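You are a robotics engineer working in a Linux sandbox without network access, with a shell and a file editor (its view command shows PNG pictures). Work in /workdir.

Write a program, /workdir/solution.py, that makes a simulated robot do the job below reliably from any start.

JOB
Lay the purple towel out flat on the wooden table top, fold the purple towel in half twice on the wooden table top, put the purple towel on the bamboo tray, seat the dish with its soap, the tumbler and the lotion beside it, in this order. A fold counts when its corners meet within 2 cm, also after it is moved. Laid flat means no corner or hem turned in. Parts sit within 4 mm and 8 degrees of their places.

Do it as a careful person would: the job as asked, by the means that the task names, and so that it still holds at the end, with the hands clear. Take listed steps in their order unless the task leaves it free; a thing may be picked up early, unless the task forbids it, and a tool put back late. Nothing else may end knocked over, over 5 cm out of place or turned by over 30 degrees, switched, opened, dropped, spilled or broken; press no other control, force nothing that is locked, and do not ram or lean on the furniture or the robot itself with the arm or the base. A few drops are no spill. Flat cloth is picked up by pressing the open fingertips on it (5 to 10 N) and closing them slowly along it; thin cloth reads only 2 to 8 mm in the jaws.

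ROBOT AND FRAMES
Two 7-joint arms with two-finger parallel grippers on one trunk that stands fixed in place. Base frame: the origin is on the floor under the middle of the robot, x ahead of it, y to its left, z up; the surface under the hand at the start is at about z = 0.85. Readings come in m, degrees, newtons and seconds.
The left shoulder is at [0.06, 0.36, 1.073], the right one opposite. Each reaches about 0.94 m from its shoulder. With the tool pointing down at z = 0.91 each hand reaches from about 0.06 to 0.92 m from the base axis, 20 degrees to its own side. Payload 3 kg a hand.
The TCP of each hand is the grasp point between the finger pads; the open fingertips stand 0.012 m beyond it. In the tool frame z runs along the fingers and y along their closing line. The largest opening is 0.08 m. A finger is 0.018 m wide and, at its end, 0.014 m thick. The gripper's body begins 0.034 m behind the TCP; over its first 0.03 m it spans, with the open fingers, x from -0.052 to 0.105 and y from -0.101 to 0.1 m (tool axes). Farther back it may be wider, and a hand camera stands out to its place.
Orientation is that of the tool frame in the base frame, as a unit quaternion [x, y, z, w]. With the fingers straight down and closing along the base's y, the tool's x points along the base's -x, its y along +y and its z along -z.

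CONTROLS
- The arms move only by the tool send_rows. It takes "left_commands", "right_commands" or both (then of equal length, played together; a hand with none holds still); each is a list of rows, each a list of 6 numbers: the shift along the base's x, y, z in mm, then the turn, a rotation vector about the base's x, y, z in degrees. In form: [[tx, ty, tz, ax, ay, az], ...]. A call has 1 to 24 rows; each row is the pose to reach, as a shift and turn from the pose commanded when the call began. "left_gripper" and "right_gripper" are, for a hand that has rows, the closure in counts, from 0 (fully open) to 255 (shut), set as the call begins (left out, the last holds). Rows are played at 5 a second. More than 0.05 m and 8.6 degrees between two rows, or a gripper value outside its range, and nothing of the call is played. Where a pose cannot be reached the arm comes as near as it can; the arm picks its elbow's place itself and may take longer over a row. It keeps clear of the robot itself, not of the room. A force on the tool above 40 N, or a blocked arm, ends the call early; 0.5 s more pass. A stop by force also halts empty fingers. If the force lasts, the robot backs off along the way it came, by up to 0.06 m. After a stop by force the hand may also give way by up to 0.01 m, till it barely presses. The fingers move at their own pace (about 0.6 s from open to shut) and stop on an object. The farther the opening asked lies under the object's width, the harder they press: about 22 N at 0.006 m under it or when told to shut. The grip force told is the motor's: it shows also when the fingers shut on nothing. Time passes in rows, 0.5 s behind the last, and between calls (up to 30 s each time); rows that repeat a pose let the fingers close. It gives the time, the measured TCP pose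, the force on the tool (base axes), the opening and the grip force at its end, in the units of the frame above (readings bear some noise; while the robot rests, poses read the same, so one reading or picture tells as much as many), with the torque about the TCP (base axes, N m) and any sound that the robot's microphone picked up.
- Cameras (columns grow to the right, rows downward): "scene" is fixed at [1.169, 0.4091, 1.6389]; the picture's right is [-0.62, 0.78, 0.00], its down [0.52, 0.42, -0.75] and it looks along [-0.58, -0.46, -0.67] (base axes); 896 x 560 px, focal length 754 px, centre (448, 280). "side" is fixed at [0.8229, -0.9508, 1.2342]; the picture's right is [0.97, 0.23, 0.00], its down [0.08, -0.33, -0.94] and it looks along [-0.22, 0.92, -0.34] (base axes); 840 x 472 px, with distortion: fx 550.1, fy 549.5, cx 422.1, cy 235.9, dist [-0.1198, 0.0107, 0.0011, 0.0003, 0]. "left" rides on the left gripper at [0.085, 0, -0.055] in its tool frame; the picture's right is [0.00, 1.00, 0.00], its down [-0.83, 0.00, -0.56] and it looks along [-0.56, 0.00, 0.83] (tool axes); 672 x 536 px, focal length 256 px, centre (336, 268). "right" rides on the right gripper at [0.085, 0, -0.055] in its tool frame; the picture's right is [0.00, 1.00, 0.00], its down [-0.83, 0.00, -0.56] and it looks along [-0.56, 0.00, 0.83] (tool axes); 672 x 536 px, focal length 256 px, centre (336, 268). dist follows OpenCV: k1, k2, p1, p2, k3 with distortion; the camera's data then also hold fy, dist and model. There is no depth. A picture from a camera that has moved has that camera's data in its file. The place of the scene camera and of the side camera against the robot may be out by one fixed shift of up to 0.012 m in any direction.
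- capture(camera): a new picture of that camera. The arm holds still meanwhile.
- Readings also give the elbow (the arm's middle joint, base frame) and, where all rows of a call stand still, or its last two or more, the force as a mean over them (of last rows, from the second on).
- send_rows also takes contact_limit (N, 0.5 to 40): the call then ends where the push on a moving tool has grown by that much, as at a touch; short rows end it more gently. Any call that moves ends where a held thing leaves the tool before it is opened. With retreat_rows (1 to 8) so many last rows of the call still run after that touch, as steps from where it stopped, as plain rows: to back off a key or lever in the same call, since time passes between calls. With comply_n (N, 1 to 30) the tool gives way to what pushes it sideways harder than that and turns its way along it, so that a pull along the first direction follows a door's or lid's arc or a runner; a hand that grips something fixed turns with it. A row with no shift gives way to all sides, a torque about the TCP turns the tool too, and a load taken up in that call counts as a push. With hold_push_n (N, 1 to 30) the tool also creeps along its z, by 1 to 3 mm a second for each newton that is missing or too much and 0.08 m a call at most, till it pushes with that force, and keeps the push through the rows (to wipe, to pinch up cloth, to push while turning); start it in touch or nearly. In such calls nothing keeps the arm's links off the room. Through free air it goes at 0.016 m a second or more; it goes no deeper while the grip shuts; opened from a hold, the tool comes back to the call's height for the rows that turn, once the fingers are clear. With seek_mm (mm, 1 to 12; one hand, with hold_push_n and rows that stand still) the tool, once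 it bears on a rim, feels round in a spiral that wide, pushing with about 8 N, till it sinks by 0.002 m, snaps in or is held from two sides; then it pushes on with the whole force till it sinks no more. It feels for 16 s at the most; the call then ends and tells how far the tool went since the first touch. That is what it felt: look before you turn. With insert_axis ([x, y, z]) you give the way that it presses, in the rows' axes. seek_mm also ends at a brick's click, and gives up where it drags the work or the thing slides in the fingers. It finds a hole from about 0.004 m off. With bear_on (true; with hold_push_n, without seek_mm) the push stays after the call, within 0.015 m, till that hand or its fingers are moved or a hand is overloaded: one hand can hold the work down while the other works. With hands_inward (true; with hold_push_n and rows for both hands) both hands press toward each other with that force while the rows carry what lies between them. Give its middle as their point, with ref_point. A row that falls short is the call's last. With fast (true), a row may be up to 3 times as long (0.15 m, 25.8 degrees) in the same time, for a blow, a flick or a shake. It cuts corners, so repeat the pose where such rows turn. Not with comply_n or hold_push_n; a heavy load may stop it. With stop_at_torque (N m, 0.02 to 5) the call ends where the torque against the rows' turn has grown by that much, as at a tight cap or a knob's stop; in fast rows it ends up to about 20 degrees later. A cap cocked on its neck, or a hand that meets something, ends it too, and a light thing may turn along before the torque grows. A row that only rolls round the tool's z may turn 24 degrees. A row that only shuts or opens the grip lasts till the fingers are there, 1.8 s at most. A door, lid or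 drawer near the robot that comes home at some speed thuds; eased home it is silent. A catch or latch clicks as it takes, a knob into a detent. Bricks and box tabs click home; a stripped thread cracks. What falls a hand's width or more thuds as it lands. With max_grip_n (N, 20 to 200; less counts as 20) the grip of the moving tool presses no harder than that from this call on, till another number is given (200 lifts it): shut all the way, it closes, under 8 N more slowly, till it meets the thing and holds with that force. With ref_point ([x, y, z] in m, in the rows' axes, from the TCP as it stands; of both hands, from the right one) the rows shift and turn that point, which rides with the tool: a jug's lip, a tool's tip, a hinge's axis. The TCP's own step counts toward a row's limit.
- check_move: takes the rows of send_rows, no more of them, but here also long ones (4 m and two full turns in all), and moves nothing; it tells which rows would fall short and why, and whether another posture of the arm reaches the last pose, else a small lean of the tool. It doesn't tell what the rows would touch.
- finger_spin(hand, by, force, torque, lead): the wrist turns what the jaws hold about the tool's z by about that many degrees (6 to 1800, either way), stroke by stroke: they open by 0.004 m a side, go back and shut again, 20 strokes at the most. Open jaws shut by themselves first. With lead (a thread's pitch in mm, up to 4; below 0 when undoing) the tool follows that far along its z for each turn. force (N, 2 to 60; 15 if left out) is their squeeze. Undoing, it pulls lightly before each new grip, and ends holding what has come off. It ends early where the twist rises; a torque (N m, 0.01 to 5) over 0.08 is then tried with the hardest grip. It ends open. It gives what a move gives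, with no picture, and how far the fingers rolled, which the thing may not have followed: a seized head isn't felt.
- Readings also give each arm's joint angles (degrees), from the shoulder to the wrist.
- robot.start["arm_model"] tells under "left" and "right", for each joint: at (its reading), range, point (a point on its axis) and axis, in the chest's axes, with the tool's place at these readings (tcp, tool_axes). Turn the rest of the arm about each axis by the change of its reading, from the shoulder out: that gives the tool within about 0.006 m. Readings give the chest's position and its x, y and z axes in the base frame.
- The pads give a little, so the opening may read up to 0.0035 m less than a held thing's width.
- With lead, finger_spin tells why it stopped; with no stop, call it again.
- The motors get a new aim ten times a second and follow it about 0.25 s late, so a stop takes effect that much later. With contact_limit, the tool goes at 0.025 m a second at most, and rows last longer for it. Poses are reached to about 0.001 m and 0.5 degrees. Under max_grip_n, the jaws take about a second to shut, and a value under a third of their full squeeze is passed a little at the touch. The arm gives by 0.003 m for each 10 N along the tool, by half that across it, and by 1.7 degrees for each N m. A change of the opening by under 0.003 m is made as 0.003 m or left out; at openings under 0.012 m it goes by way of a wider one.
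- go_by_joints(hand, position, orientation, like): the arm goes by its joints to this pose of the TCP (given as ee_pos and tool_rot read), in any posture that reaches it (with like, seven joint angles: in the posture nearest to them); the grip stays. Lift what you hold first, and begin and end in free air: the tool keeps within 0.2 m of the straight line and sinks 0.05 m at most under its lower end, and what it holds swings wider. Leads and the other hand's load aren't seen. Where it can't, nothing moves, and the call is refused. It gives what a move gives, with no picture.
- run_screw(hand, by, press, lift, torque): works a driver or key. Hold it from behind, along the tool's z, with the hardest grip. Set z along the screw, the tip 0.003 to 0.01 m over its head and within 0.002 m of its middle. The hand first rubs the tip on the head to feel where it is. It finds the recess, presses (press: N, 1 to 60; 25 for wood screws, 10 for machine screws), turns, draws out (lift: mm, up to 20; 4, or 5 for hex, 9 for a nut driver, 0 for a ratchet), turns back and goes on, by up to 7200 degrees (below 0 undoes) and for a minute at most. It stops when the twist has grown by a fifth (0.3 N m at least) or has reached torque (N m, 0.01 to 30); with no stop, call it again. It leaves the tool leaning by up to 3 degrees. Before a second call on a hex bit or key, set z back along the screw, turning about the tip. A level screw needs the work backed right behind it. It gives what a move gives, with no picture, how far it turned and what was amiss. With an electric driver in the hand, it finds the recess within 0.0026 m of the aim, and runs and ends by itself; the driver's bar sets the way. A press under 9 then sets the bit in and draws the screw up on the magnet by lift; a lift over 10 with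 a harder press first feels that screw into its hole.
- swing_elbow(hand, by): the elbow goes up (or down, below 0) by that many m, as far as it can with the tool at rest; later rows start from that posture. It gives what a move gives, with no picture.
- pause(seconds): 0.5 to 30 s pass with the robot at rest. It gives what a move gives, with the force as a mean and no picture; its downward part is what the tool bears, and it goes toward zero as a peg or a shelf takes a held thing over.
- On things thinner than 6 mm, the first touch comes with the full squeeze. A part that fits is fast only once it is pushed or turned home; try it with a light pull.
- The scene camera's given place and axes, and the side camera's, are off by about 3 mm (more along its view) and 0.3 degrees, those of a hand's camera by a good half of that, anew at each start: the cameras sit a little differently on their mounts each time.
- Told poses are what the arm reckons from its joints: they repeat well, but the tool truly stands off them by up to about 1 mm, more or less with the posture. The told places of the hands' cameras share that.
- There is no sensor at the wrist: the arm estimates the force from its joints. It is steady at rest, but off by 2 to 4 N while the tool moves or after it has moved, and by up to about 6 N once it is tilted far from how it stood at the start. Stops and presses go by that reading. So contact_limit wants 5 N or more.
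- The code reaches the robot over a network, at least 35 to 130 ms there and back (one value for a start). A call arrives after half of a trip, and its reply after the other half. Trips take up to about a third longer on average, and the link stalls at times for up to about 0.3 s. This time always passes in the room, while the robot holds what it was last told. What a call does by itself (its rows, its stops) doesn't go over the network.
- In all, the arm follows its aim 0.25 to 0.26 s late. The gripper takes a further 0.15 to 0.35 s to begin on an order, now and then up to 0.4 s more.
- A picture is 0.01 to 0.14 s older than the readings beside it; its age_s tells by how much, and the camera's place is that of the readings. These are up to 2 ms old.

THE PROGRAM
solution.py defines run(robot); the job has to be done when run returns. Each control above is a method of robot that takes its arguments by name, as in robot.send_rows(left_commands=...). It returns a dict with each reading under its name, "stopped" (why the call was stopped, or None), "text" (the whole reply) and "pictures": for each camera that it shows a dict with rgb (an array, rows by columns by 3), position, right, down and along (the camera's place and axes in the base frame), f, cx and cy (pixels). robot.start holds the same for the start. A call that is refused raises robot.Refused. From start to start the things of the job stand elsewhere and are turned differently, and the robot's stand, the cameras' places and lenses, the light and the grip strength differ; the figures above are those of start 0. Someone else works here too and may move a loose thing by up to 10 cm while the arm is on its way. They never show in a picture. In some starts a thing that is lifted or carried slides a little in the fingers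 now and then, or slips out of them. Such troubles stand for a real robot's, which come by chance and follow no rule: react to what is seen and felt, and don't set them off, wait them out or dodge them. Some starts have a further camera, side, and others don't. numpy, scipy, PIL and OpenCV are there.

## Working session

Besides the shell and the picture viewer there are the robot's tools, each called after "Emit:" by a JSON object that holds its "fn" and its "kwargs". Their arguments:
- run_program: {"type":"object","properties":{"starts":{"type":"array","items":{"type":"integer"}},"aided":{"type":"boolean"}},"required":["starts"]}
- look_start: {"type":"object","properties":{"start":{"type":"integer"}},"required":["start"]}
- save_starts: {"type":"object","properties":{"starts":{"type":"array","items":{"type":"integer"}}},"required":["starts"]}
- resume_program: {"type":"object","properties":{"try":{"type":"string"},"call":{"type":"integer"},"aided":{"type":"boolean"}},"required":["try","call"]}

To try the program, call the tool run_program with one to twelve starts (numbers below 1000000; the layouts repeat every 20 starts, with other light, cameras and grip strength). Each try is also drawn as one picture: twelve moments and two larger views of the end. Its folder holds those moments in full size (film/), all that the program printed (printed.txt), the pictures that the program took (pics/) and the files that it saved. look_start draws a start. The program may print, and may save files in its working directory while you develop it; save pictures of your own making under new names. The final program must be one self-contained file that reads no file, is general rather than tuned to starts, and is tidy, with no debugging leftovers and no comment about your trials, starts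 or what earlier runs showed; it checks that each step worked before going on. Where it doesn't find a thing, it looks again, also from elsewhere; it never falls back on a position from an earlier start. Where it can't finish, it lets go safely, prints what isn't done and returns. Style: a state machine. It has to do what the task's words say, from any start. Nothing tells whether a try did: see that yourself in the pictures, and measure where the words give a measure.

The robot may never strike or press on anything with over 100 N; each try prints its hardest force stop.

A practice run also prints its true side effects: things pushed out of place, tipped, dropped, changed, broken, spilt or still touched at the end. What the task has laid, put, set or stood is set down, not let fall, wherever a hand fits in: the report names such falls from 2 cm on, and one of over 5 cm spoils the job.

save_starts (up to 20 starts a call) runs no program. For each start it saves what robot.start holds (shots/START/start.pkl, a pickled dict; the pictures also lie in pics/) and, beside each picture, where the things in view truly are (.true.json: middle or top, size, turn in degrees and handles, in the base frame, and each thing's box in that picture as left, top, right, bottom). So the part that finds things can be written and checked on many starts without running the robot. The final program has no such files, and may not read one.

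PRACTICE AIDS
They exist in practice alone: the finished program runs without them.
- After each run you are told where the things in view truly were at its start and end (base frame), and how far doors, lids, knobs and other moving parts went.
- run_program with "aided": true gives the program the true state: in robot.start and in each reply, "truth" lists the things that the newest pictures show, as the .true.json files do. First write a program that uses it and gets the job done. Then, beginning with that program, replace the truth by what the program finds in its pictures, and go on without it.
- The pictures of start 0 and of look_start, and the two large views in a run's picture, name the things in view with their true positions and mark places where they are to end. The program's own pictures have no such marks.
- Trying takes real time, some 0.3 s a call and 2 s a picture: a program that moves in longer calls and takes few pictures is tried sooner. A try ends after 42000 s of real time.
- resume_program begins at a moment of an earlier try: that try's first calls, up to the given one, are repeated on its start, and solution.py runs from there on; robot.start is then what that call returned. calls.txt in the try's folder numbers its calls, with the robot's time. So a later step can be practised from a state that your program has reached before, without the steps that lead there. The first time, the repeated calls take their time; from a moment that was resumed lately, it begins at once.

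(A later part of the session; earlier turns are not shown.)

Emit:
{"fn": "run_program", "kwargs": {"starts": [0,1,2,4,6,8,10,12,13,15,17,19], "aided": true}}

```text
start 0: the program ran to its end; ended at 77 s after 66 calls; force stops 0; side effects: none; picture: runs/023_start0/film.png
truly, at the start (base frame, m): purple towel middle [0.654, 0.28, 0.862], its own corners [[0.699, 0.144, 0.853], [0.707, 0.143, 0.871], [0.661, 0.422, 0.877], [0.587, 0.414, 0.853]], 31% lying open; wooden table top top [0.935, -0.3, 0.85], turned -90.0 degrees; bamboo tray top [0.815, -0.317, 0.856], turned -90.0 degrees; ribbed soap dish middle [0.608, -0.259, 0.864], turned 1.0 degrees; guest soap middle [0.611, -0.363, 0.867], turned -54.0 degrees; teal tumbler middle [0.613, -0.445, 0.894], turned -89.0 degrees; guest lotion bottle middle [0.591, -0.506, 0.894], turned -99.0 degrees; guest goods tray middle [0.611, -0.371, 0.854], turned -89.0 degrees; bamboo guest tray middle [0.815, -0.37, 0.863], turned -90.0 degrees; orange tablet middle [0.859, 0.335, 0.857], turned 90.0 degrees; pink tablet middle [0.88, 0.314, 0.857], turned 90.0 degrees
truly, at the end (base frame, m): purple towel middle [0.733, 0.003, 0.853], its own corners [[0.549, -0.145, 0.853], [0.877, -0.115, 0.853], [0.911, 0.14, 0.856], [0.563, 0.153, 0.853]], 98% lying open; wooden table top top [0.935, -0.3, 0.85], turned -90.0 degrees; bamboo tray top [0.815, -0.317, 0.856], turned -90.0 degrees; ribbed soap dish middle [0.608, -0.259, 0.864], turned 1.0 degrees; guest soap middle [0.611, -0.363, 0.867], turned -54.0 degrees; teal tumbler middle [0.613, -0.445, 0.894], turned -89.0 degrees; guest lotion bottle middle [0.591, -0.506, 0.894], turned -99.0 degrees; worn brush head middle [1.048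, 0.0, 1.043], turned -90.0 degrees; guest goods tray middle [0.611, -0.371, 0.854], turned -89.0 degrees; toothbrush button middle [1.035, 0.0, 0.95], slid to -0.0 (shut 0.0, open 0.003); bamboo guest tray middle [0.815, -0.37, 0.863], turned -90.0 degrees; electric toothbrush middle [1.05, 0.0, 0.925], turned -90.0 degrees; new brush head middle [1.012, -0.05, 0.892], turned 90.0 degrees; foundation brush middle [0.96, 0.157, 0.857], turned 87.0 degrees; powder brush middle [1.0, 0.157, 0.86], turned 94.0 degrees; brush washer start button middle [1.111, 0.185, 0.875], slid to -0.0 (shut 0.0, open 0.003)
truly, parts that move: nail lamp start button slides from 0 (shut) to 3 (open) mm: -0 at the start, -0 to -0 on the way, -0 at the end; tweezers leg turns from 6 (shut) to 0 (open) degrees: -0 at the start, -0 to -0 on the way, -0 at the end; battery tester button slides from 0 (shut) to 3 (open) mm: -0 at the start, -0 to -0 on the way, -0 at the end; toothbrush button slides from 0 (shut) to 3 (open) mm: -0 at the start, -0 to -0 on the way, -0 at the end; brush washer start button slides from 0 (shut) to 3 (open) mm: -0 at the start, -0 to -0 on the way, -0 at the end

start 1: the program ran to its end; ended at 125 s after 85 calls; force stops 0; side effects: none; picture: runs/023_start1/film.png
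truly, at the start (base frame, m): purple towel middle [0.501, 0.351, 0.862], its own corners [[0.514, 0.209, 0.853], [0.521, 0.206, 0.871], [0.54, 0.489, 0.878], [0.466, 0.497, 0.853]], 31% lying open; wooden table top top [0.835, -0.15, 0.85], turned -90.0 degrees; bamboo tray top [0.715, -0.166, 0.856], turned -90.0 degrees; ribbed soap dish middle [0.516, -0.126, 0.864], turned -2.0 degrees; guest soap middle [0.513, -0.23, 0.867], turned -57.0 degrees; teal tumbler middle [0.51, -0.312, 0.894], turned -92.0 degrees; guest lotion bottle middle [0.508, -0.378, 0.894], turned -92.0 degrees; guest goods tray middle [0.512, -0.238, 0.854], turned -92.0 degrees; bamboo guest tray middle [0.715, -0.22, 0.863], turned -90.0 degrees; pink tablet middle [0.78, 0.464, 0.857], turned 90.0 degrees; orange tablet middle [0.759, 0.485, 0.857], turned 90.0 degrees; worn brush head middle [0.948, 0.15, 1.043], turned -90.0 degrees; foundation brush middle [0.86, 0.307, 0.857], turned 87.0 degrees; tablet dish middle [0.78, 0.485, 0.857], turned 90.0 degrees; yellow tablet middle [0.801, 0.485, 0.857], turned 90.0 degrees; white tablet middle [0.78, 0.506, 0.857], turned 90.0 degrees
truly, at the end (base frame, m): purple towel middle [0.712, -0.158, 0.873], its own corners [[0.633, -0.098, 0.859], [0.647, -0.085, 0.864], [0.631, -0.08, 0.862], [0.624, -0.093, 0.873]], 24% lying open; wooden table top top [0.835, -0.15, 0.85], turned -90.0 degrees; bamboo tray top [0.715, -0.166, 0.856], turned -90.0 degrees; ribbed soap dish middle [0.516, -0.126, 0.864], turned -2.0 degrees; guest soap middle [0.513, -0.23, 0.867], turned -57.0 degrees; teal tumbler middle [0.51, -0.312, 0.894], turned -92.0 degrees; guest lotion bottle middle [0.508, -0.378, 0.894], turned -92.0 degrees; guest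 goods tray middle [0.512, -0.238, 0.854], turned -92.0 degrees; orange tablet middle [0.759, 0.485, 0.857], turned 90.0 degrees; bamboo guest tray middle [0.715, -0.22, 0.863], turned -90.0 degrees; pink tablet middle [0.78, 0.464, 0.857], turned 90.0 degrees; tablet dish middle [0.78, 0.485, 0.857], turned 90.0 degrees; yellow tablet middle [0.801, 0.485, 0.857], turned 90.0 degrees; foundation brush middle [0.86, 0.307, 0.857], turned 87.0 degrees; powder brush middle [0.9, 0.307, 0.86], turned 94.0 degrees; water jug middle [0.767, 0.65, 0.915], turned -180.0 degrees
truly, parts that move: nail lamp start button slides from 0 (shut) to 3 (open) mm: -0 at the start, -0 to -0 on the way, -0 at the end; tweezers leg turns from 6 (shut) to 0 (open) degrees: -0 at the start, -0 to -0 on the way, -0 at the end; battery tester button slides from 0 (shut) to 3 (open) mm: -0 at the start, -0 to -0 on the way, -0 at the end; toothbrush button slides from 0 (shut) to 3 (open) mm: -0 at the start, -0 to -0 on the way, -0 at the end

start 2: the program ran to its end; ended at 136 s after 85 calls; force stops 0; side effects: none; picture: runs/023_start2/film.png
truly, at the start (base frame, m): purple towel middle [0.507, 0.228, 0.862], its own corners [[0.495, 0.086, 0.853], [0.501, 0.082, 0.871], [0.569, 0.357, 0.877], [0.498, 0.378, 0.853]], 31% lying open; wooden table top top [0.785, -0.3, 0.85], turned -90.0 degrees; bamboo tray top [0.665, -0.316, 0.856], turned -90.0 degrees; ribbed soap dish middle [0.46, -0.247, 0.864], turned 1.0 degrees; guest soap middle [0.462, -0.351, 0.867], turned -54.0 degrees; teal tumbler middle [0.447, -0.441, 0.894], turned 179.0 degrees; guest lotion bottle middle [0.465, -0.499, 0.894], turned -89.0 degrees; guest goods tray middle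 [0.462, -0.359, 0.854], turned -89.0 degrees; worn brush head middle [0.898, 0.0, 1.043], turned -90.0 degrees; bamboo guest tray middle [0.665, -0.37, 0.863], turned -90.0 degrees; toothbrush button middle [0.885, 0.0, 0.95], slid to -0.0 (shut 0.0, open 0.003); foundation brush middle [0.81, 0.157, 0.857], turned 87.0 degrees; electric toothbrush middle [0.9, 0.0, 0.925], turned -90.0 degrees; powder brush middle [0.85, 0.157, 0.86], turned 94.0 degrees; new brush head middle [0.862, -0.05, 0.892], turned 90.0 degrees; pink tablet middle [0.73, 0.314, 0.857], turned 90.0 degrees
truly, at the end (base frame, m): purple towel middle [0.658, -0.323, 0.876], its own corners [[0.568, -0.277, 0.859], [0.59, -0.262, 0.862], [0.58, -0.254, 0.865], [0.571, -0.266, 0.873]], 20% lying open; wooden table top top [0.785, -0.3, 0.85], turned -90.0 degrees; bamboo tray top [0.665, -0.316, 0.856], turned -90.0 degrees; ribbed soap dish middle [0.46, -0.247, 0.864], turned 1.0 degrees; guest soap middle [0.462, -0.351, 0.867], turned -54.0 degrees; teal tumbler middle [0.447, -0.441, 0.894], turned 179.0 degrees; guest lotion bottle middle [0.465, -0.499, 0.894], turned -89.0 degrees; guest goods tray middle [0.462, -0.359, 0.854], turned -89.0 degrees; orange tablet middle [0.709, 0.335, 0.857], turned 90.0 degrees; bamboo guest tray middle [0.665, -0.37, 0.863], turned -90.0 degrees; pink tablet middle [0.73, 0.314, 0.857], turned 90.0 degrees; tablet dish middle [0.73, 0.335, 0.857], turned 90.0 degrees; white tablet middle [0.73, 0.356, 0.857], turned 90.0 degrees; yellow tablet middle [0.751, 0.335, 0.857], turned 90.0 degrees; foundation brush middle [0.81, 0.157, 0.857], turned 87.0 degrees; powder brush middle [0.85, 0.157, 0.86], turned 94.0 degrees
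truly, parts that move: toothbrush button slides from 0 (shut) to 3 (open) mm: -0 at the start, -0 to -0 on the way, -0 at the end; nail lamp start button slides from 0 (shut) to 3 (open) mm: -0 at the start, -0 to -0 on the way, -0 at the end

start 4: the program ran to its end; ended at 137 s after 92 calls; force stops 0; side effects: none; picture: runs/023_start4/film.png
truly, at the start (base frame, m): purple towel middle [0.613, 0.349, 0.862], its own corners [[0.589, 0.208, 0.853], [0.595, 0.204, 0.871], [0.686, 0.472, 0.877], [0.616, 0.499, 0.853]], 31% lying open; wooden table top top [0.885, -0.15, 0.85], turned -90.0 degrees; bamboo tray top [0.765, -0.166, 0.856], turned -90.0 degrees; ribbed soap dish middle [0.556, -0.118, 0.864], turned -3.0 degrees; guest soap middle [0.551, -0.222, 0.867], turned -58.0 degrees; teal tumbler middle [0.547, -0.304, 0.894], turned -93.0 degrees; guest lotion bottle middle [0.543, -0.37, 0.894], turned -93.0 degrees; guest goods tray middle [0.55, -0.23, 0.854], turned -93.0 degrees; bamboo guest tray middle [0.765, -0.22, 0.863], turned -90.0 degrees; orange tablet middle [0.809, 0.485, 0.857], turned 90.0 degrees; pink tablet middle [0.83, 0.464, 0.857], turned 90.0 degrees; tablet dish middle [0.83, 0.485, 0.857], turned 90.0 degrees
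truly, at the end (base frame, m): purple towel middle [0.763, -0.162, 0.875], its own corners [[0.672, -0.122, 0.859], [0.683, -0.12, 0.864], [0.682, -0.084, 0.859], [0.677, -0.101, 0.869]], 22% lying open; wooden table top top [0.885, -0.15, 0.85], turned -90.0 degrees; bamboo tray top [0.765, -0.166, 0.856], turned -90.0 degrees; ribbed soap dish middle [0.556, -0.118, 0.864], turned -3.0 degrees; guest soap middle [0.551, -0.222, 0.867], turned -58.0 degrees; teal tumbler middle [0.547, -0.304, 0.894], turned -93.0 degrees; guest lotion bottle middle [0.543, -0.37, 0.894], turned -93.0 degrees; guest goods tray middle [0.55, -0.23, 0.854], turned -93.0 degrees; orange tablet middle [0.809, 0.485, 0.857], turned 90.0 degrees; pink tablet middle [0.83, 0.464, 0.857], turned 90.0 degrees; bamboo guest tray middle [0.765, -0.22, 0.863], turned -90.0 degrees; tablet dish middle [0.83, 0.485, 0.857], turned 90.0 degrees; white tablet middle [0.83, 0.506, 0.857], turned 90.0 degrees; yellow tablet middle [0.851, 0.485, 0.857], turned 90.0 degrees; foundation brush middle [0.91, 0.307, 0.857], turned 87.0 degrees; powder brush middle [0.95, 0.307, 0.86], turned 94.0 degrees
truly, parts that move: nail lamp start button slides from 0 (shut) to 3 (open) mm: -0 at the start, -0 to -0 on the way, -0 at the end; tweezers leg turns from 6 (shut) to 0 (open) degrees: -0 at the start, -0 to -0 on the way, -0 at the end; battery tester button slides from 0 (shut) to 3 (open) mm: -0 at the start, -0 to -0 on the way, -0 at the end; toothbrush button slides from 0 (shut) to 3 (open) mm: -0 at the start, -0 to -0 on the way, -0 at the end

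start 6: the program ran to its end; ended at 290 s after 186 calls; force stops 0; side effects: none; picture: runs/023_start6/film.png
truly, at the start (base frame, m): purple towel middle [0.517, 0.452, 0.862], its own corners [[0.513, 0.309, 0.853], [0.519, 0.306, 0.871], [0.573, 0.584, 0.878], [0.5, 0.601, 0.853]], 30% lying open; wooden table top top [0.785, -0.15, 0.85], turned -90.0 degrees; bamboo tray top [0.665, -0.167, 0.856], turned -90.0 degrees; ribbed soap dish middle [0.47, -0.107, 0.864], turned -5.0 degrees; guest soap middle [0.462, -0.211, 0.867], turned -60.0 degrees; teal tumbler middle [0.455, -0.293, 0.894], turned -95.0 degrees; guest lotion bottle middle [0.45, -0.358, 0.894], turned -95.0 degrees; guest goods tray middle [0.461, -0.219, 0.854], turned -95.0 degrees; bamboo guest tray middle [0.665, -0.22, 0.863], turned -90.0 degrees; worn brush head middle [0.898, 0.15, 1.043], turned -90.0 degrees; toothbrush button middle [0.885, 0.15, 0.95], slid to -0.0 (shut 0.0, open 0.003); foundation brush middle [0.81, 0.307, 0.857], turned 87.0 degrees; new brush head middle [0.862, 0.1, 0.892], turned 90.0 degrees; electric toothbrush middle [0.9, 0.15, 0.925], turned -90.0 degrees; powder brush middle [0.85, 0.307, 0.86], turned 94.0 degrees; pink tablet middle [0.73, 0.464, 0.857], turned 90.0 degrees
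truly, at the end (base frame, m): purple towel middle [0.661, -0.171, 0.876], its own corners [[0.567, -0.147, 0.859], [0.589, -0.113, 0.859], [0.568, -0.114, 0.859], [0.575, -0.124, 0.871]], 20% lying open; wooden table top top [0.785, -0.15, 0.85], turned -90.0 degrees; bamboo tray top [0.665, -0.167, 0.856], turned -90.0 degrees; ribbed soap dish middle [0.47, -0.107, 0.864], turned -5.0 degrees; guest soap middle [0.462, -0.211, 0.867], turned -60.0 degrees; teal tumbler middle [0.455, -0.293, 0.894], turned -95.0 degrees; guest lotion bottle middle [0.45, -0.358, 0.894], turned -95.0 degrees; guest goods tray middle [0.461, -0.219, 0.854], turned -95.0 degrees; orange tablet middle [0.709, 0.485, 0.857], turned 90.0 degrees; pink tablet middle [0.73, 0.464, 0.857], turned 90.0 degrees; bamboo guest tray middle [0.665, -0.22, 0.863], turned -90.0 degrees; tablet dish middle [0.73, 0.485, 0.857], turned 90.0 degrees; white tablet middle [0.73, 0.506, 0.857], turned 90.0 degrees; yellow tablet middle [0.751, 0.485, 0.857], turned 90.0 degrees; foundation brush middle [0.81, 0.307, 0.857], turned 87.0 degrees; powder brush middle [0.85, 0.307, 0.86], turned 94.0 degrees
truly, parts that move: toothbrush button slides from 0 (shut) to 3 (open) mm: -0 at the start, -0 to -0 on the way, -0 at the end; nail lamp start button slides from 0 (shut) to 3 (open) mm: -0 at the start, -0 to -0 on the way, -0 at the end; tweezers leg turns from 6 (shut) to 0 (open) degrees: -0 at the start, -0 to -0 on the way, -0 at the end

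start 8: the program ran to its end; ended at 141 s after 92 calls; force stops 0; side effects: none; picture: runs/023_start8/film.png
truly, at the start (base frame, m): purple towel middle [0.601, 0.437, 0.862], its own corners [[0.604, 0.294, 0.853], [0.611, 0.291, 0.871], [0.65, 0.571, 0.878], [0.577, 0.585, 0.853]], 31% lying open; wooden table top top [0.835, -0.15, 0.85], turned -90.0 degrees; bamboo tray top [0.715, -0.167, 0.856], turned -90.0 degrees; ribbed soap dish middle [0.515, -0.108, 0.864], turned 0.0 degrees; guest soap middle [0.515, -0.212, 0.867], turned -55.0 degrees; teal tumbler middle [0.515, -0.294, 0.894], turned -90.0 degrees; guest lotion bottle middle [0.543, -0.358, 0.894], turned 152.0 degrees; guest goods tray middle [0.515, -0.22, 0.854], turned -90.0 degrees; bamboo guest tray middle [0.715, -0.22, 0.863], turned -90.0 degrees; foundation brush middle [0.86, 0.307, 0.857], turned 87.0 degrees; worn brush head middle [0.948, 0.15, 1.043], turned -90.0 degrees; pink tablet middle [0.78, 0.464, 0.857], turned 90.0 degrees; orange tablet middle [0.759, 0.485, 0.857], turned 90.0 degrees; toothbrush button middle [0.935, 0.15, 0.95], slid to -0.0 (shut 0.0, open 0.003); tablet dish middle [0.78, 0.485, 0.857], turned 90.0 degrees; powder brush middle [0.9, 0.307, 0.86], turned 94.0 degrees
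truly, at the end (base frame, m): purple towel middle [0.711, -0.165, 0.875], its own corners [[0.626, -0.119, 0.859], [0.634, -0.112, 0.862], [0.633, -0.083, 0.859], [0.625, -0.1, 0.871]], 23% lying open; wooden table top top [0.835, -0.15, 0.85], turned -90.0 degrees; bamboo tray top [0.715, -0.167, 0.856], turned -90.0 degrees; ribbed soap dish middle [0.515, -0.108, 0.864], turned 0.0 degrees; guest soap middle [0.515, -0.212, 0.867], turned -55.0 degrees; teal tumbler middle [0.515, -0.294, 0.894], turned -90.0 degrees; guest lotion bottle middle [0.543, -0.358, 0.894], turned 152.0 degrees; guest goods tray middle [0.515, -0.22, 0.854], turned -90.0 degrees; orange tablet middle [0.759, 0.485, 0.857], turned 90.0 degrees; bamboo guest tray middle [0.715, -0.22, 0.863], turned -90.0 degrees; pink tablet middle [0.78, 0.464, 0.857], turned 90.0 degrees; tablet dish middle [0.78, 0.485, 0.857], turned 90.0 degrees; white tablet middle [0.78, 0.506, 0.857], turned 90.0 degrees; yellow tablet middle [0.801, 0.485, 0.857], turned 90.0 degrees; foundation brush middle [0.86, 0.307, 0.857], turned 87.0 degrees; powder brush middle [0.9, 0.307, 0.86], turned 94.0 degrees
truly, parts that move: toothbrush button slides from 0 (shut) to 3 (open) mm: -0 at the start, -0 to -0 on the way, -0 at the end; nail lamp start button slides from 0 (shut) to 3 (open) mm: -0 at the start, -0 to -0 on the way, -0 at the end; tweezers leg turns from 6 (shut) to 0 (open) degrees: -0 at the start, -0 to -0 on the way, -0 at the end; battery tester button slides from 0 (shut) to 3 (open) mm: -0 at the start, -0 to -0 on the way, -0 at the end

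start 10: the program ran to its end; ended at 127 s after 90 calls; force stops 0; side effects: none; picture: runs/023_start10/film.png
truly, at the start (base frame, m): purple towel middle [0.566, 0.369, 0.862], its own corners [[0.611, 0.233, 0.853], [0.618, 0.232, 0.871], [0.573, 0.512, 0.878], [0.499, 0.503, 0.853]], 31% lying open; wooden table top top [0.835, -0.2, 0.85], turned -90.0 degrees; bamboo tray top [0.715, -0.216, 0.856], turned -90.0 degrees; ribbed soap dish middle [0.512, -0.153, 0.864], turned -3.0 degrees; guest soap middle [0.506, -0.257, 0.867], turned -58.0 degrees; teal tumbler middle [0.501, -0.339, 0.894], turned -93.0 degrees; guest lotion bottle middle [0.497, -0.405, 0.894], turned -93.0 degrees; guest goods tray middle [0.505, -0.265, 0.854], turned -93.0 degrees; pink tablet middle [0.78, 0.414, 0.857], turned 90.0 degrees; orange tablet middle [0.759, 0.435, 0.857], turned 90.0 degrees; tablet dish middle [0.78, 0.435, 0.857], turned 90.0 degrees; foundation brush middle [0.86, 0.257, 0.857], turned 87.0 degrees; yellow tablet middle [0.801, 0.435, 0.857], turned 90.0 degrees; white tablet middle [0.78, 0.456, 0.857], turned 90.0 degrees; worn brush head middle [0.948, 0.1, 1.043], turned -90.0 degrees; bamboo guest tray middle [0.715, -0.27, 0.863], turned -90.0 degrees
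truly, at the end (base frame, m): purple towel middle [0.677, 0.051, 0.857], its own corners [[0.584, -0.111, 0.898], [0.79, -0.07, 0.866], [0.792, 0.224, 0.857], [0.474, 0.121, 0.853]], 77% lying open; wooden table top top [0.835, -0.2, 0.85], turned -90.0 degrees; bamboo tray top [0.715, -0.216, 0.856], turned -90.0 degrees; ribbed soap dish middle [0.512, -0.153, 0.864], turned -3.0 degrees; guest soap middle [0.506, -0.257, 0.867], turned -58.0 degrees; teal tumbler middle [0.501, -0.339, 0.894], turned -93.0 degrees; guest lotion bottle middle [0.497, -0.405, 0.894], turned -93.0 degrees; guest goods tray middle [0.505, -0.265, 0.854], turned -93.0 degrees; bamboo guest tray middle [0.715, -0.27, 0.863], turned -90.0 degrees; worn brush head middle [0.948, 0.1, 1.043], turned -90.0 degrees; toothbrush button middle [0.935, 0.1, 0.95], slid to -0.0 (shut 0.0, open 0.003); new brush head middle [0.912, 0.05, 0.892], turned 90.0 degrees; electric toothbrush middle [0.95, 0.1, 0.925], turned -90.0 degrees; foundation brush middle [0.86, 0.257, 0.857], turned 87.0 degrees; powder brush middle [0.9, 0.257, 0.86], turned 94.0 degrees
truly, parts that move: nail lamp start button slides from 0 (shut) to 3 (open) mm: -0 at the start, -0 to -0 on the way, -0 at the end; tweezers leg turns from 6 (shut) to 0 (open) degrees: -0 at the start, -0 to -0 on the way, -0 at the end; toothbrush button slides from 0 (shut) to 3 (open) mm: -0 at the start, -0 to -0 on the way, -0 at the end

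start 12: the program ran to its end; ended at 95 s after 77 calls; force stops 0; side effects: none; picture: runs/023_start12/film.png
truly, at the start (base frame, m): purple towel middle [0.683, 0.444, 0.862], its own corners [[0.679, 0.301, 0.853], [0.686, 0.298, 0.871], [0.738, 0.576, 0.878], [0.666, 0.593, 0.853]], 31% lying open; wooden table top top [0.935, -0.1, 0.85], turned -90.0 degrees; bamboo tray top [0.815, -0.117, 0.856], turned -90.0 degrees; ribbed soap dish middle [0.617, -0.063, 0.864], turned -3.0 degrees; guest soap middle [0.611, -0.167, 0.867], turned -58.0 degrees; teal tumbler middle [0.606, -0.249, 0.894], turned -93.0 degrees; guest lotion bottle middle [0.603, -0.315, 0.894], turned -93.0 degrees; guest goods tray middle [0.61, -0.175, 0.854], turned -93.0 degrees; bamboo guest tray middle [0.815, -0.17, 0.863], turned -90.0 degrees
truly, at the end (base frame, m): purple towel middle [0.755, 0.175, 0.853], its own corners [[0.59, 0.01, 0.853], [0.936, 0.036, 0.855], [0.914, 0.329, 0.857], [0.576, 0.308, 0.853]], 97% lying open; wooden table top top [0.935, -0.1, 0.85], turned -90.0 degrees; bamboo tray top [0.815, -0.117, 0.856], turned -90.0 degrees; ribbed soap dish middle [0.617, -0.063, 0.864], turned -3.0 degrees; guest soap middle [0.611, -0.167, 0.867], turned -58.0 degrees; teal tumbler middle [0.606, -0.249, 0.894], turned -93.0 degrees; guest lotion bottle middle [0.603, -0.315, 0.894], turned -93.0 degrees; worn brush head middle [1.048, 0.2, 1.043], turned -90.0 degrees; guest goods tray middle [0.61, -0.175, 0.854], turned -93.0 degrees; toothbrush button middle [1.035, 0.2, 0.95], slid to -0.0 (shut 0.0, open 0.003); bamboo guest tray middle [0.815, -0.17, 0.863], turned -90.0 degrees; electric toothbrush middle [1.05,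 0.2, 0.925], turned -90.0 degrees; new brush head middle [1.012, 0.15, 0.892], turned 90.0 degrees; foundation brush middle [0.96, 0.357, 0.857], turned 87.0 degrees; powder brush middle [1.0, 0.357, 0.86], turned 94.0 degrees; toothbrush charger middle [1.17, 0.135, 0.868], turned -90.0 degrees
truly, parts that move: nail lamp start button slides from 0 (shut) to 3 (open) mm: -0 at the start, -0 to -0 on the way, -0 at the end; tweezers leg turns from 6 (shut) to 0 (open) degrees: -0 at the start, -0 to -0 on the way, -0 at the end; battery tester button slides from 0 (shut) to 3 (open) mm: -0 at the start, -0 to -0 on the way, -0 at the end; toothbrush button slides from 0 (shut) to 3 (open) mm: -0 at the start, -0 to -0 on the way, -0 at the end

start 13: the program ran to its end; ended at 122 s after 85 calls; force stops 0; side effects: none; picture: runs/023_start13/film.png
truly, at the start (base frame, m): purple towel middle [0.53, 0.363, 0.862], its own corners [[0.511, 0.222, 0.853], [0.517, 0.217, 0.871], [0.599, 0.489, 0.877], [0.529, 0.513, 0.853]], 31% lying open; wooden table top top [0.785, -0.2, 0.85], turned -90.0 degrees; bamboo tray top [0.665, -0.217, 0.856], turned -90.0 degrees; ribbed soap dish middle [0.443, -0.162, 0.864], turned 2.0 degrees; guest soap middle [0.44, -0.243, 0.867], turned 98.0 degrees; teal tumbler middle [0.449, -0.348, 0.894], turned -88.0 degrees; guest lotion bottle middle [0.444, -0.42, 0.894], turned -165.0 degrees; worn brush head middle [0.898, 0.1, 1.043], turned -90.0 degrees; toothbrush button middle [0.885, 0.1, 0.95], slid to -0.0 (shut 0.0, open 0.003); foundation brush middle [0.81, 0.257, 0.857], turned 87.0 degrees; electric toothbrush middle [0.9, 0.1, 0.925], turned -90.0 degrees; new brush head middle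 [0.862, 0.05, 0.892], turned 90.0 degrees; powder brush middle [0.85, 0.257, 0.86], turned 94.0 degrees; guest goods tray middle [0.447, -0.274, 0.854], turned -88.0 degrees; pink tablet middle [0.73, 0.414, 0.857], turned 90.0 degrees; bamboo guest tray middle [0.665, -0.27, 0.863], turned -90.0 degrees
truly, at the end (base frame, m): purple towel middle [0.662, -0.224, 0.877], its own corners [[0.576, -0.187, 0.859], [0.598, -0.166, 0.859], [0.578, -0.159, 0.859], [0.568, -0.177, 0.867]], 20% lying open; wooden table top top [0.785, -0.2, 0.85], turned -90.0 degrees; bamboo tray top [0.665, -0.217, 0.856], turned -90.0 degrees; ribbed soap dish middle [0.443, -0.162, 0.864], turned 2.0 degrees; guest soap middle [0.44, -0.243, 0.867], turned 98.0 degrees; teal tumbler middle [0.449, -0.348, 0.894], turned -88.0 degrees; guest lotion bottle middle [0.444, -0.42, 0.894], turned -165.0 degrees; guest goods tray middle [0.447, -0.274, 0.854], turned -88.0 degrees; bamboo guest tray middle [0.665, -0.27, 0.863], turned -90.0 degrees; tablet dish middle [0.73, 0.435, 0.857], turned 90.0 degrees; foundation brush middle [0.81, 0.257, 0.857], turned 87.0 degrees; powder brush middle [0.85, 0.257, 0.86], turned 94.0 degrees; water jug middle [0.717, 0.6, 0.915], turned 180.0 degrees; toothbrush button middle [0.885, 0.1, 0.95], slid to -0.0 (shut 0.0, open 0.003); worn brush head middle [0.898, 0.1, 1.043], turned -90.0 degrees; electric toothbrush middle [0.9, 0.1, 0.925], turned -90.0 degrees
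truly, parts that move: toothbrush button slides from 0 (shut) to 3 (open) mm: -0 at the start, -0 to -0 on the way, -0 at the end; nail lamp start button slides from 0 (shut) to 3 (open) mm: -0 at the start, -0 to -0 on the way, -0 at the end; tweezers leg turns from 6 (shut) to 0 (open) degrees: -0 at the start, -0 to -0 on the way, -0 at the end; brush washer start button slides from 0 (shut) to 3 (open) mm: -0 at the start, -0 to -0 on the way, -0 at the end; battery tester button slides from 0 (shut) to 3 (open) mm: -0 at the start, -0 to -0 on the way, -0 at the end

start 15: the program ran to its end; ended at 133 s after 94 calls; force stops 0; side effects: none; picture: runs/023_start15/film.png
truly, at the start (base frame, m): purple towel middle [0.568, 0.354, 0.862], its own corners [[0.584, 0.212, 0.853], [0.591, 0.209, 0.871], [0.604, 0.492, 0.878], [0.53, 0.499, 0.853]], 31% lying open; wooden table top top [0.835, -0.15, 0.85], turned -90.0 degrees; bamboo tray top [0.715, -0.166, 0.856], turned -90.0 degrees; ribbed soap dish middle [0.516, -0.114, 0.864], turned -1.0 degrees; guest soap middle [0.514, -0.218, 0.867], turned -56.0 degrees; teal tumbler middle [0.513, -0.3, 0.894], turned -91.0 degrees; guest lotion bottle middle [0.513, -0.366, 0.894], turned -91.0 degrees; guest goods tray middle [0.514, -0.226, 0.854], turned -91.0 degrees; bamboo guest tray middle [0.715, -0.22, 0.863], turned -90.0 degrees; worn brush head middle [0.948, 0.15, 1.043], turned -90.0 degrees
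truly, at the end (base frame, m): purple towel middle [0.711, -0.175, 0.876], its own corners [[0.629, -0.135, 0.859], [0.645, -0.117, 0.86], [0.626, -0.109, 0.859], [0.617, -0.122, 0.869]], 21% lying open; wooden table top top [0.835, -0.15, 0.85], turned -90.0 degrees; bamboo tray top [0.715, -0.166, 0.856], turned -90.0 degrees; ribbed soap dish middle [0.516, -0.114, 0.864], turned -1.0 degrees; guest soap middle [0.514, -0.218, 0.867], turned -56.0 degrees; teal tumbler middle [0.513, -0.3, 0.894], turned -91.0 degrees; guest lotion bottle middle [0.513, -0.366, 0.894], turned -91.0 degrees; guest goods tray middle [0.514, -0.226, 0.854], turned -91.0 degrees; bamboo guest tray middle [0.715, -0.22, 0.863], turned -90.0 degrees; tablet dish middle [0.78, 0.485, 0.857], turned 90.0 degrees; foundation brush middle [0.86, 0.307, 0.857], turned 87.0 degrees; powder brush middle [0.9, 0.307, 0.86], turned 94.0 degrees; water jug middle [0.767, 0.65, 0.915], turned -180.0 degrees; toothbrush button middle [0.935, 0.15, 0.95], slid to -0.0 (shut 0.0, open 0.003); electric toothbrush middle [0.95, 0.15, 0.925], turned -90.0 degrees; new brush head middle [0.912, 0.1, 0.892], turned 90.0 degrees
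truly, parts that move: nail lamp start button slides from 0 (shut) to 3 (open) mm: -0 at the start, -0 to -0 on the way, -0 at the end; tweezers leg turns from 6 (shut) to 0 (open) degrees: -0 at the start, -0 to -0 on the way, -0 at the end; battery tester button slides from 0 (shut) to 3 (open) mm: -0 at the start, -0 to -0 on the way, -0 at the end; toothbrush button slides from 0 (shut) to 3 (open) mm: -0 at the start, -0 to -0 on the way, -0 at the end; brush washer start button slides from 0 (shut) to 3 (open) mm: -0 at the start, -0 to -0 on the way, -0 at the end

start 17: the program ran to its end; ended at 145 s after 94 calls; force stops 0; side effects: none; picture: runs/023_start17/film.png
truly, at the start (base frame, m): purple towel middle [0.706, 0.242, 0.862], its own corners [[0.727, 0.101, 0.853], [0.734, 0.098, 0.871], [0.737, 0.382, 0.878], [0.663, 0.386, 0.853]], 31% lying open; wooden table top top [0.935, -0.25, 0.85], turned -90.0 degrees; bamboo tray top [0.815, -0.266, 0.856], turned -90.0 degrees; ribbed soap dish middle [0.62, -0.235, 0.864], turned -2.0 degrees; guest soap middle [0.617, -0.339, 0.867], turned -57.0 degrees; teal tumbler middle [0.614, -0.421, 0.894], turned -92.0 degrees; guest lotion bottle middle [0.611, -0.487, 0.894], turned -92.0 degrees; guest goods tray middle [0.616, -0.347, 0.854], turned -92.0 degrees; bamboo guest tray middle [0.815, -0.32, 0.863], turned -90.0 degrees; orange tablet middle [0.859, 0.385, 0.857], turned 90.0 degrees; pink tablet middle [0.88, 0.364, 0.857], turned 90.0 degrees
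truly, at the end (base frame, m): purple towel middle [0.812, -0.265, 0.873], its own corners [[0.722, -0.229, 0.859], [0.738, -0.203, 0.86], [0.718, -0.202, 0.859], [0.721, -0.209, 0.873]], 23% lying open; wooden table top top [0.935, -0.25, 0.85], turned -90.0 degrees; bamboo tray top [0.815, -0.266, 0.856], turned -90.0 degrees; ribbed soap dish middle [0.62, -0.235, 0.864], turned -2.0 degrees; guest soap middle [0.617, -0.339, 0.867], turned -57.0 degrees; teal tumbler middle [0.614, -0.421, 0.894], turned -92.0 degrees; guest lotion bottle middle [0.611, -0.487, 0.894], turned -92.0 degrees; guest goods tray middle [0.616, -0.347, 0.854], turned -92.0 degrees; orange tablet middle [0.859, 0.385, 0.857], turned 90.0 degrees; bamboo guest tray middle [0.815, -0.32, 0.863], turned -90.0 degrees; pink tablet middle [0.88, 0.364, 0.857], turned 90.0 degrees; tablet dish middle [0.88, 0.385, 0.857], turned 90.0 degrees; white tablet middle [0.88, 0.406, 0.857], turned 90.0 degrees; yellow tablet middle [0.901, 0.385, 0.857], turned 90.0 degrees; foundation brush middle [0.96, 0.207, 0.857], turned 87.0 degrees; powder brush middle [1.0, 0.207, 0.86], turned 94.0 degrees
truly, parts that move: nail lamp start button slides from 0 (shut) to 3 (open) mm: -0 at the start, -0 to -0 on the way, -0 at the end; tweezers leg turns from 6 (shut) to 0 (open) degrees: -0 at the start, -0 to -0 on the way, -0 at the end; toothbrush button slides from 0 (shut) to 3 (open) mm: -0 at the start, -0 to -0 on the way, -0 at the end

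start 19: the program ran to its end; ended at 137 s after 92 calls; force stops 0; side effects: none; picture: runs/023_start19/film.png
truly, at the start (base frame, m): purple towel middle [0.624, 0.351, 0.862], its own corners [[0.624, 0.208, 0.853], [0.631, 0.205, 0.871], [0.676, 0.484, 0.878], [0.602, 0.499, 0.853]], 31% lying open; wooden table top top [0.835, -0.2, 0.85], turned -90.0 degrees; bamboo tray top [0.715, -0.217, 0.856], turned -90.0 degrees; ribbed soap dish middle [0.494, -0.182, 0.864], turned 0.0 degrees; guest soap middle [0.495, -0.286, 0.867], turned -55.0 degrees; teal tumbler middle [0.495, -0.368, 0.894], turned -90.0 degrees; guest lotion bottle middle [0.495, -0.434, 0.894], turned -90.0 degrees; guest goods tray middle [0.495, -0.294, 0.854], turned -90.0 degrees; bamboo guest tray middle [0.715, -0.27, 0.863], turned -90.0 degrees; worn brush head middle [0.948, 0.1, 1.043], turned -90.0 degrees; foundation brush middle [0.86, 0.257, 0.857], turned 87.0 degrees; pink tablet middle [0.78, 0.414, 0.857], turned 90.0 degrees; orange tablet middle [0.759, 0.435, 0.857], turned 90.0 degrees; toothbrush button middle [0.935, 0.1, 0.95], slid to -0.0 (shut 0.0, open 0.003); tablet dish middle [0.78, 0.435, 0.857], turned 90.0 degrees; yellow tablet middle [0.801, 0.435, 0.857], turned 90.0 degrees
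truly, at the end (base frame, m): purple towel middle [0.715, -0.226, 0.876], its own corners [[0.631, -0.188, 0.859], [0.65, -0.171, 0.86], [0.631, -0.159, 0.859], [0.622, -0.173, 0.866]], 20% lying open; wooden table top top [0.835, -0.2, 0.85], turned -90.0 degrees; bamboo tray top [0.715, -0.217, 0.856], turned -90.0 degrees; ribbed soap dish middle [0.494, -0.182, 0.864], turned 0.0 degrees; guest soap middle [0.495, -0.286, 0.867], turned -55.0 degrees; teal tumbler middle [0.495, -0.368, 0.894], turned -90.0 degrees; guest lotion bottle middle [0.495, -0.434, 0.894], turned -90.0 degrees; guest goods tray middle [0.495, -0.294, 0.854], turned -90.0 degrees; orange tablet middle [0.759, 0.435, 0.857], turned 90.0 degrees; pink tablet middle [0.78, 0.414, 0.857], turned 90.0 degrees; bamboo guest tray middle [0.715, -0.27, 0.863], turned -90.0 degrees; tablet dish middle [0.78, 0.435, 0.857], turned 90.0 degrees; white tablet middle [0.78, 0.456, 0.857], turned 90.0 degrees; yellow tablet middle [0.801, 0.435, 0.857], turned 90.0 degrees; foundation brush middle [0.86, 0.257, 0.857], turned 87.0 degrees; powder brush middle [0.9, 0.257, 0.86], turned 94.0 degrees
truly, parts that move: toothbrush button slides from 0 (shut) to 3 (open) mm: -0 at the start, -0 to -0 on the way, -0 at the end; tweezers leg turns from 6 (shut) to 0 (open) degrees: -0 at the start, -0 to -0 on the way, -0 at the end
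```

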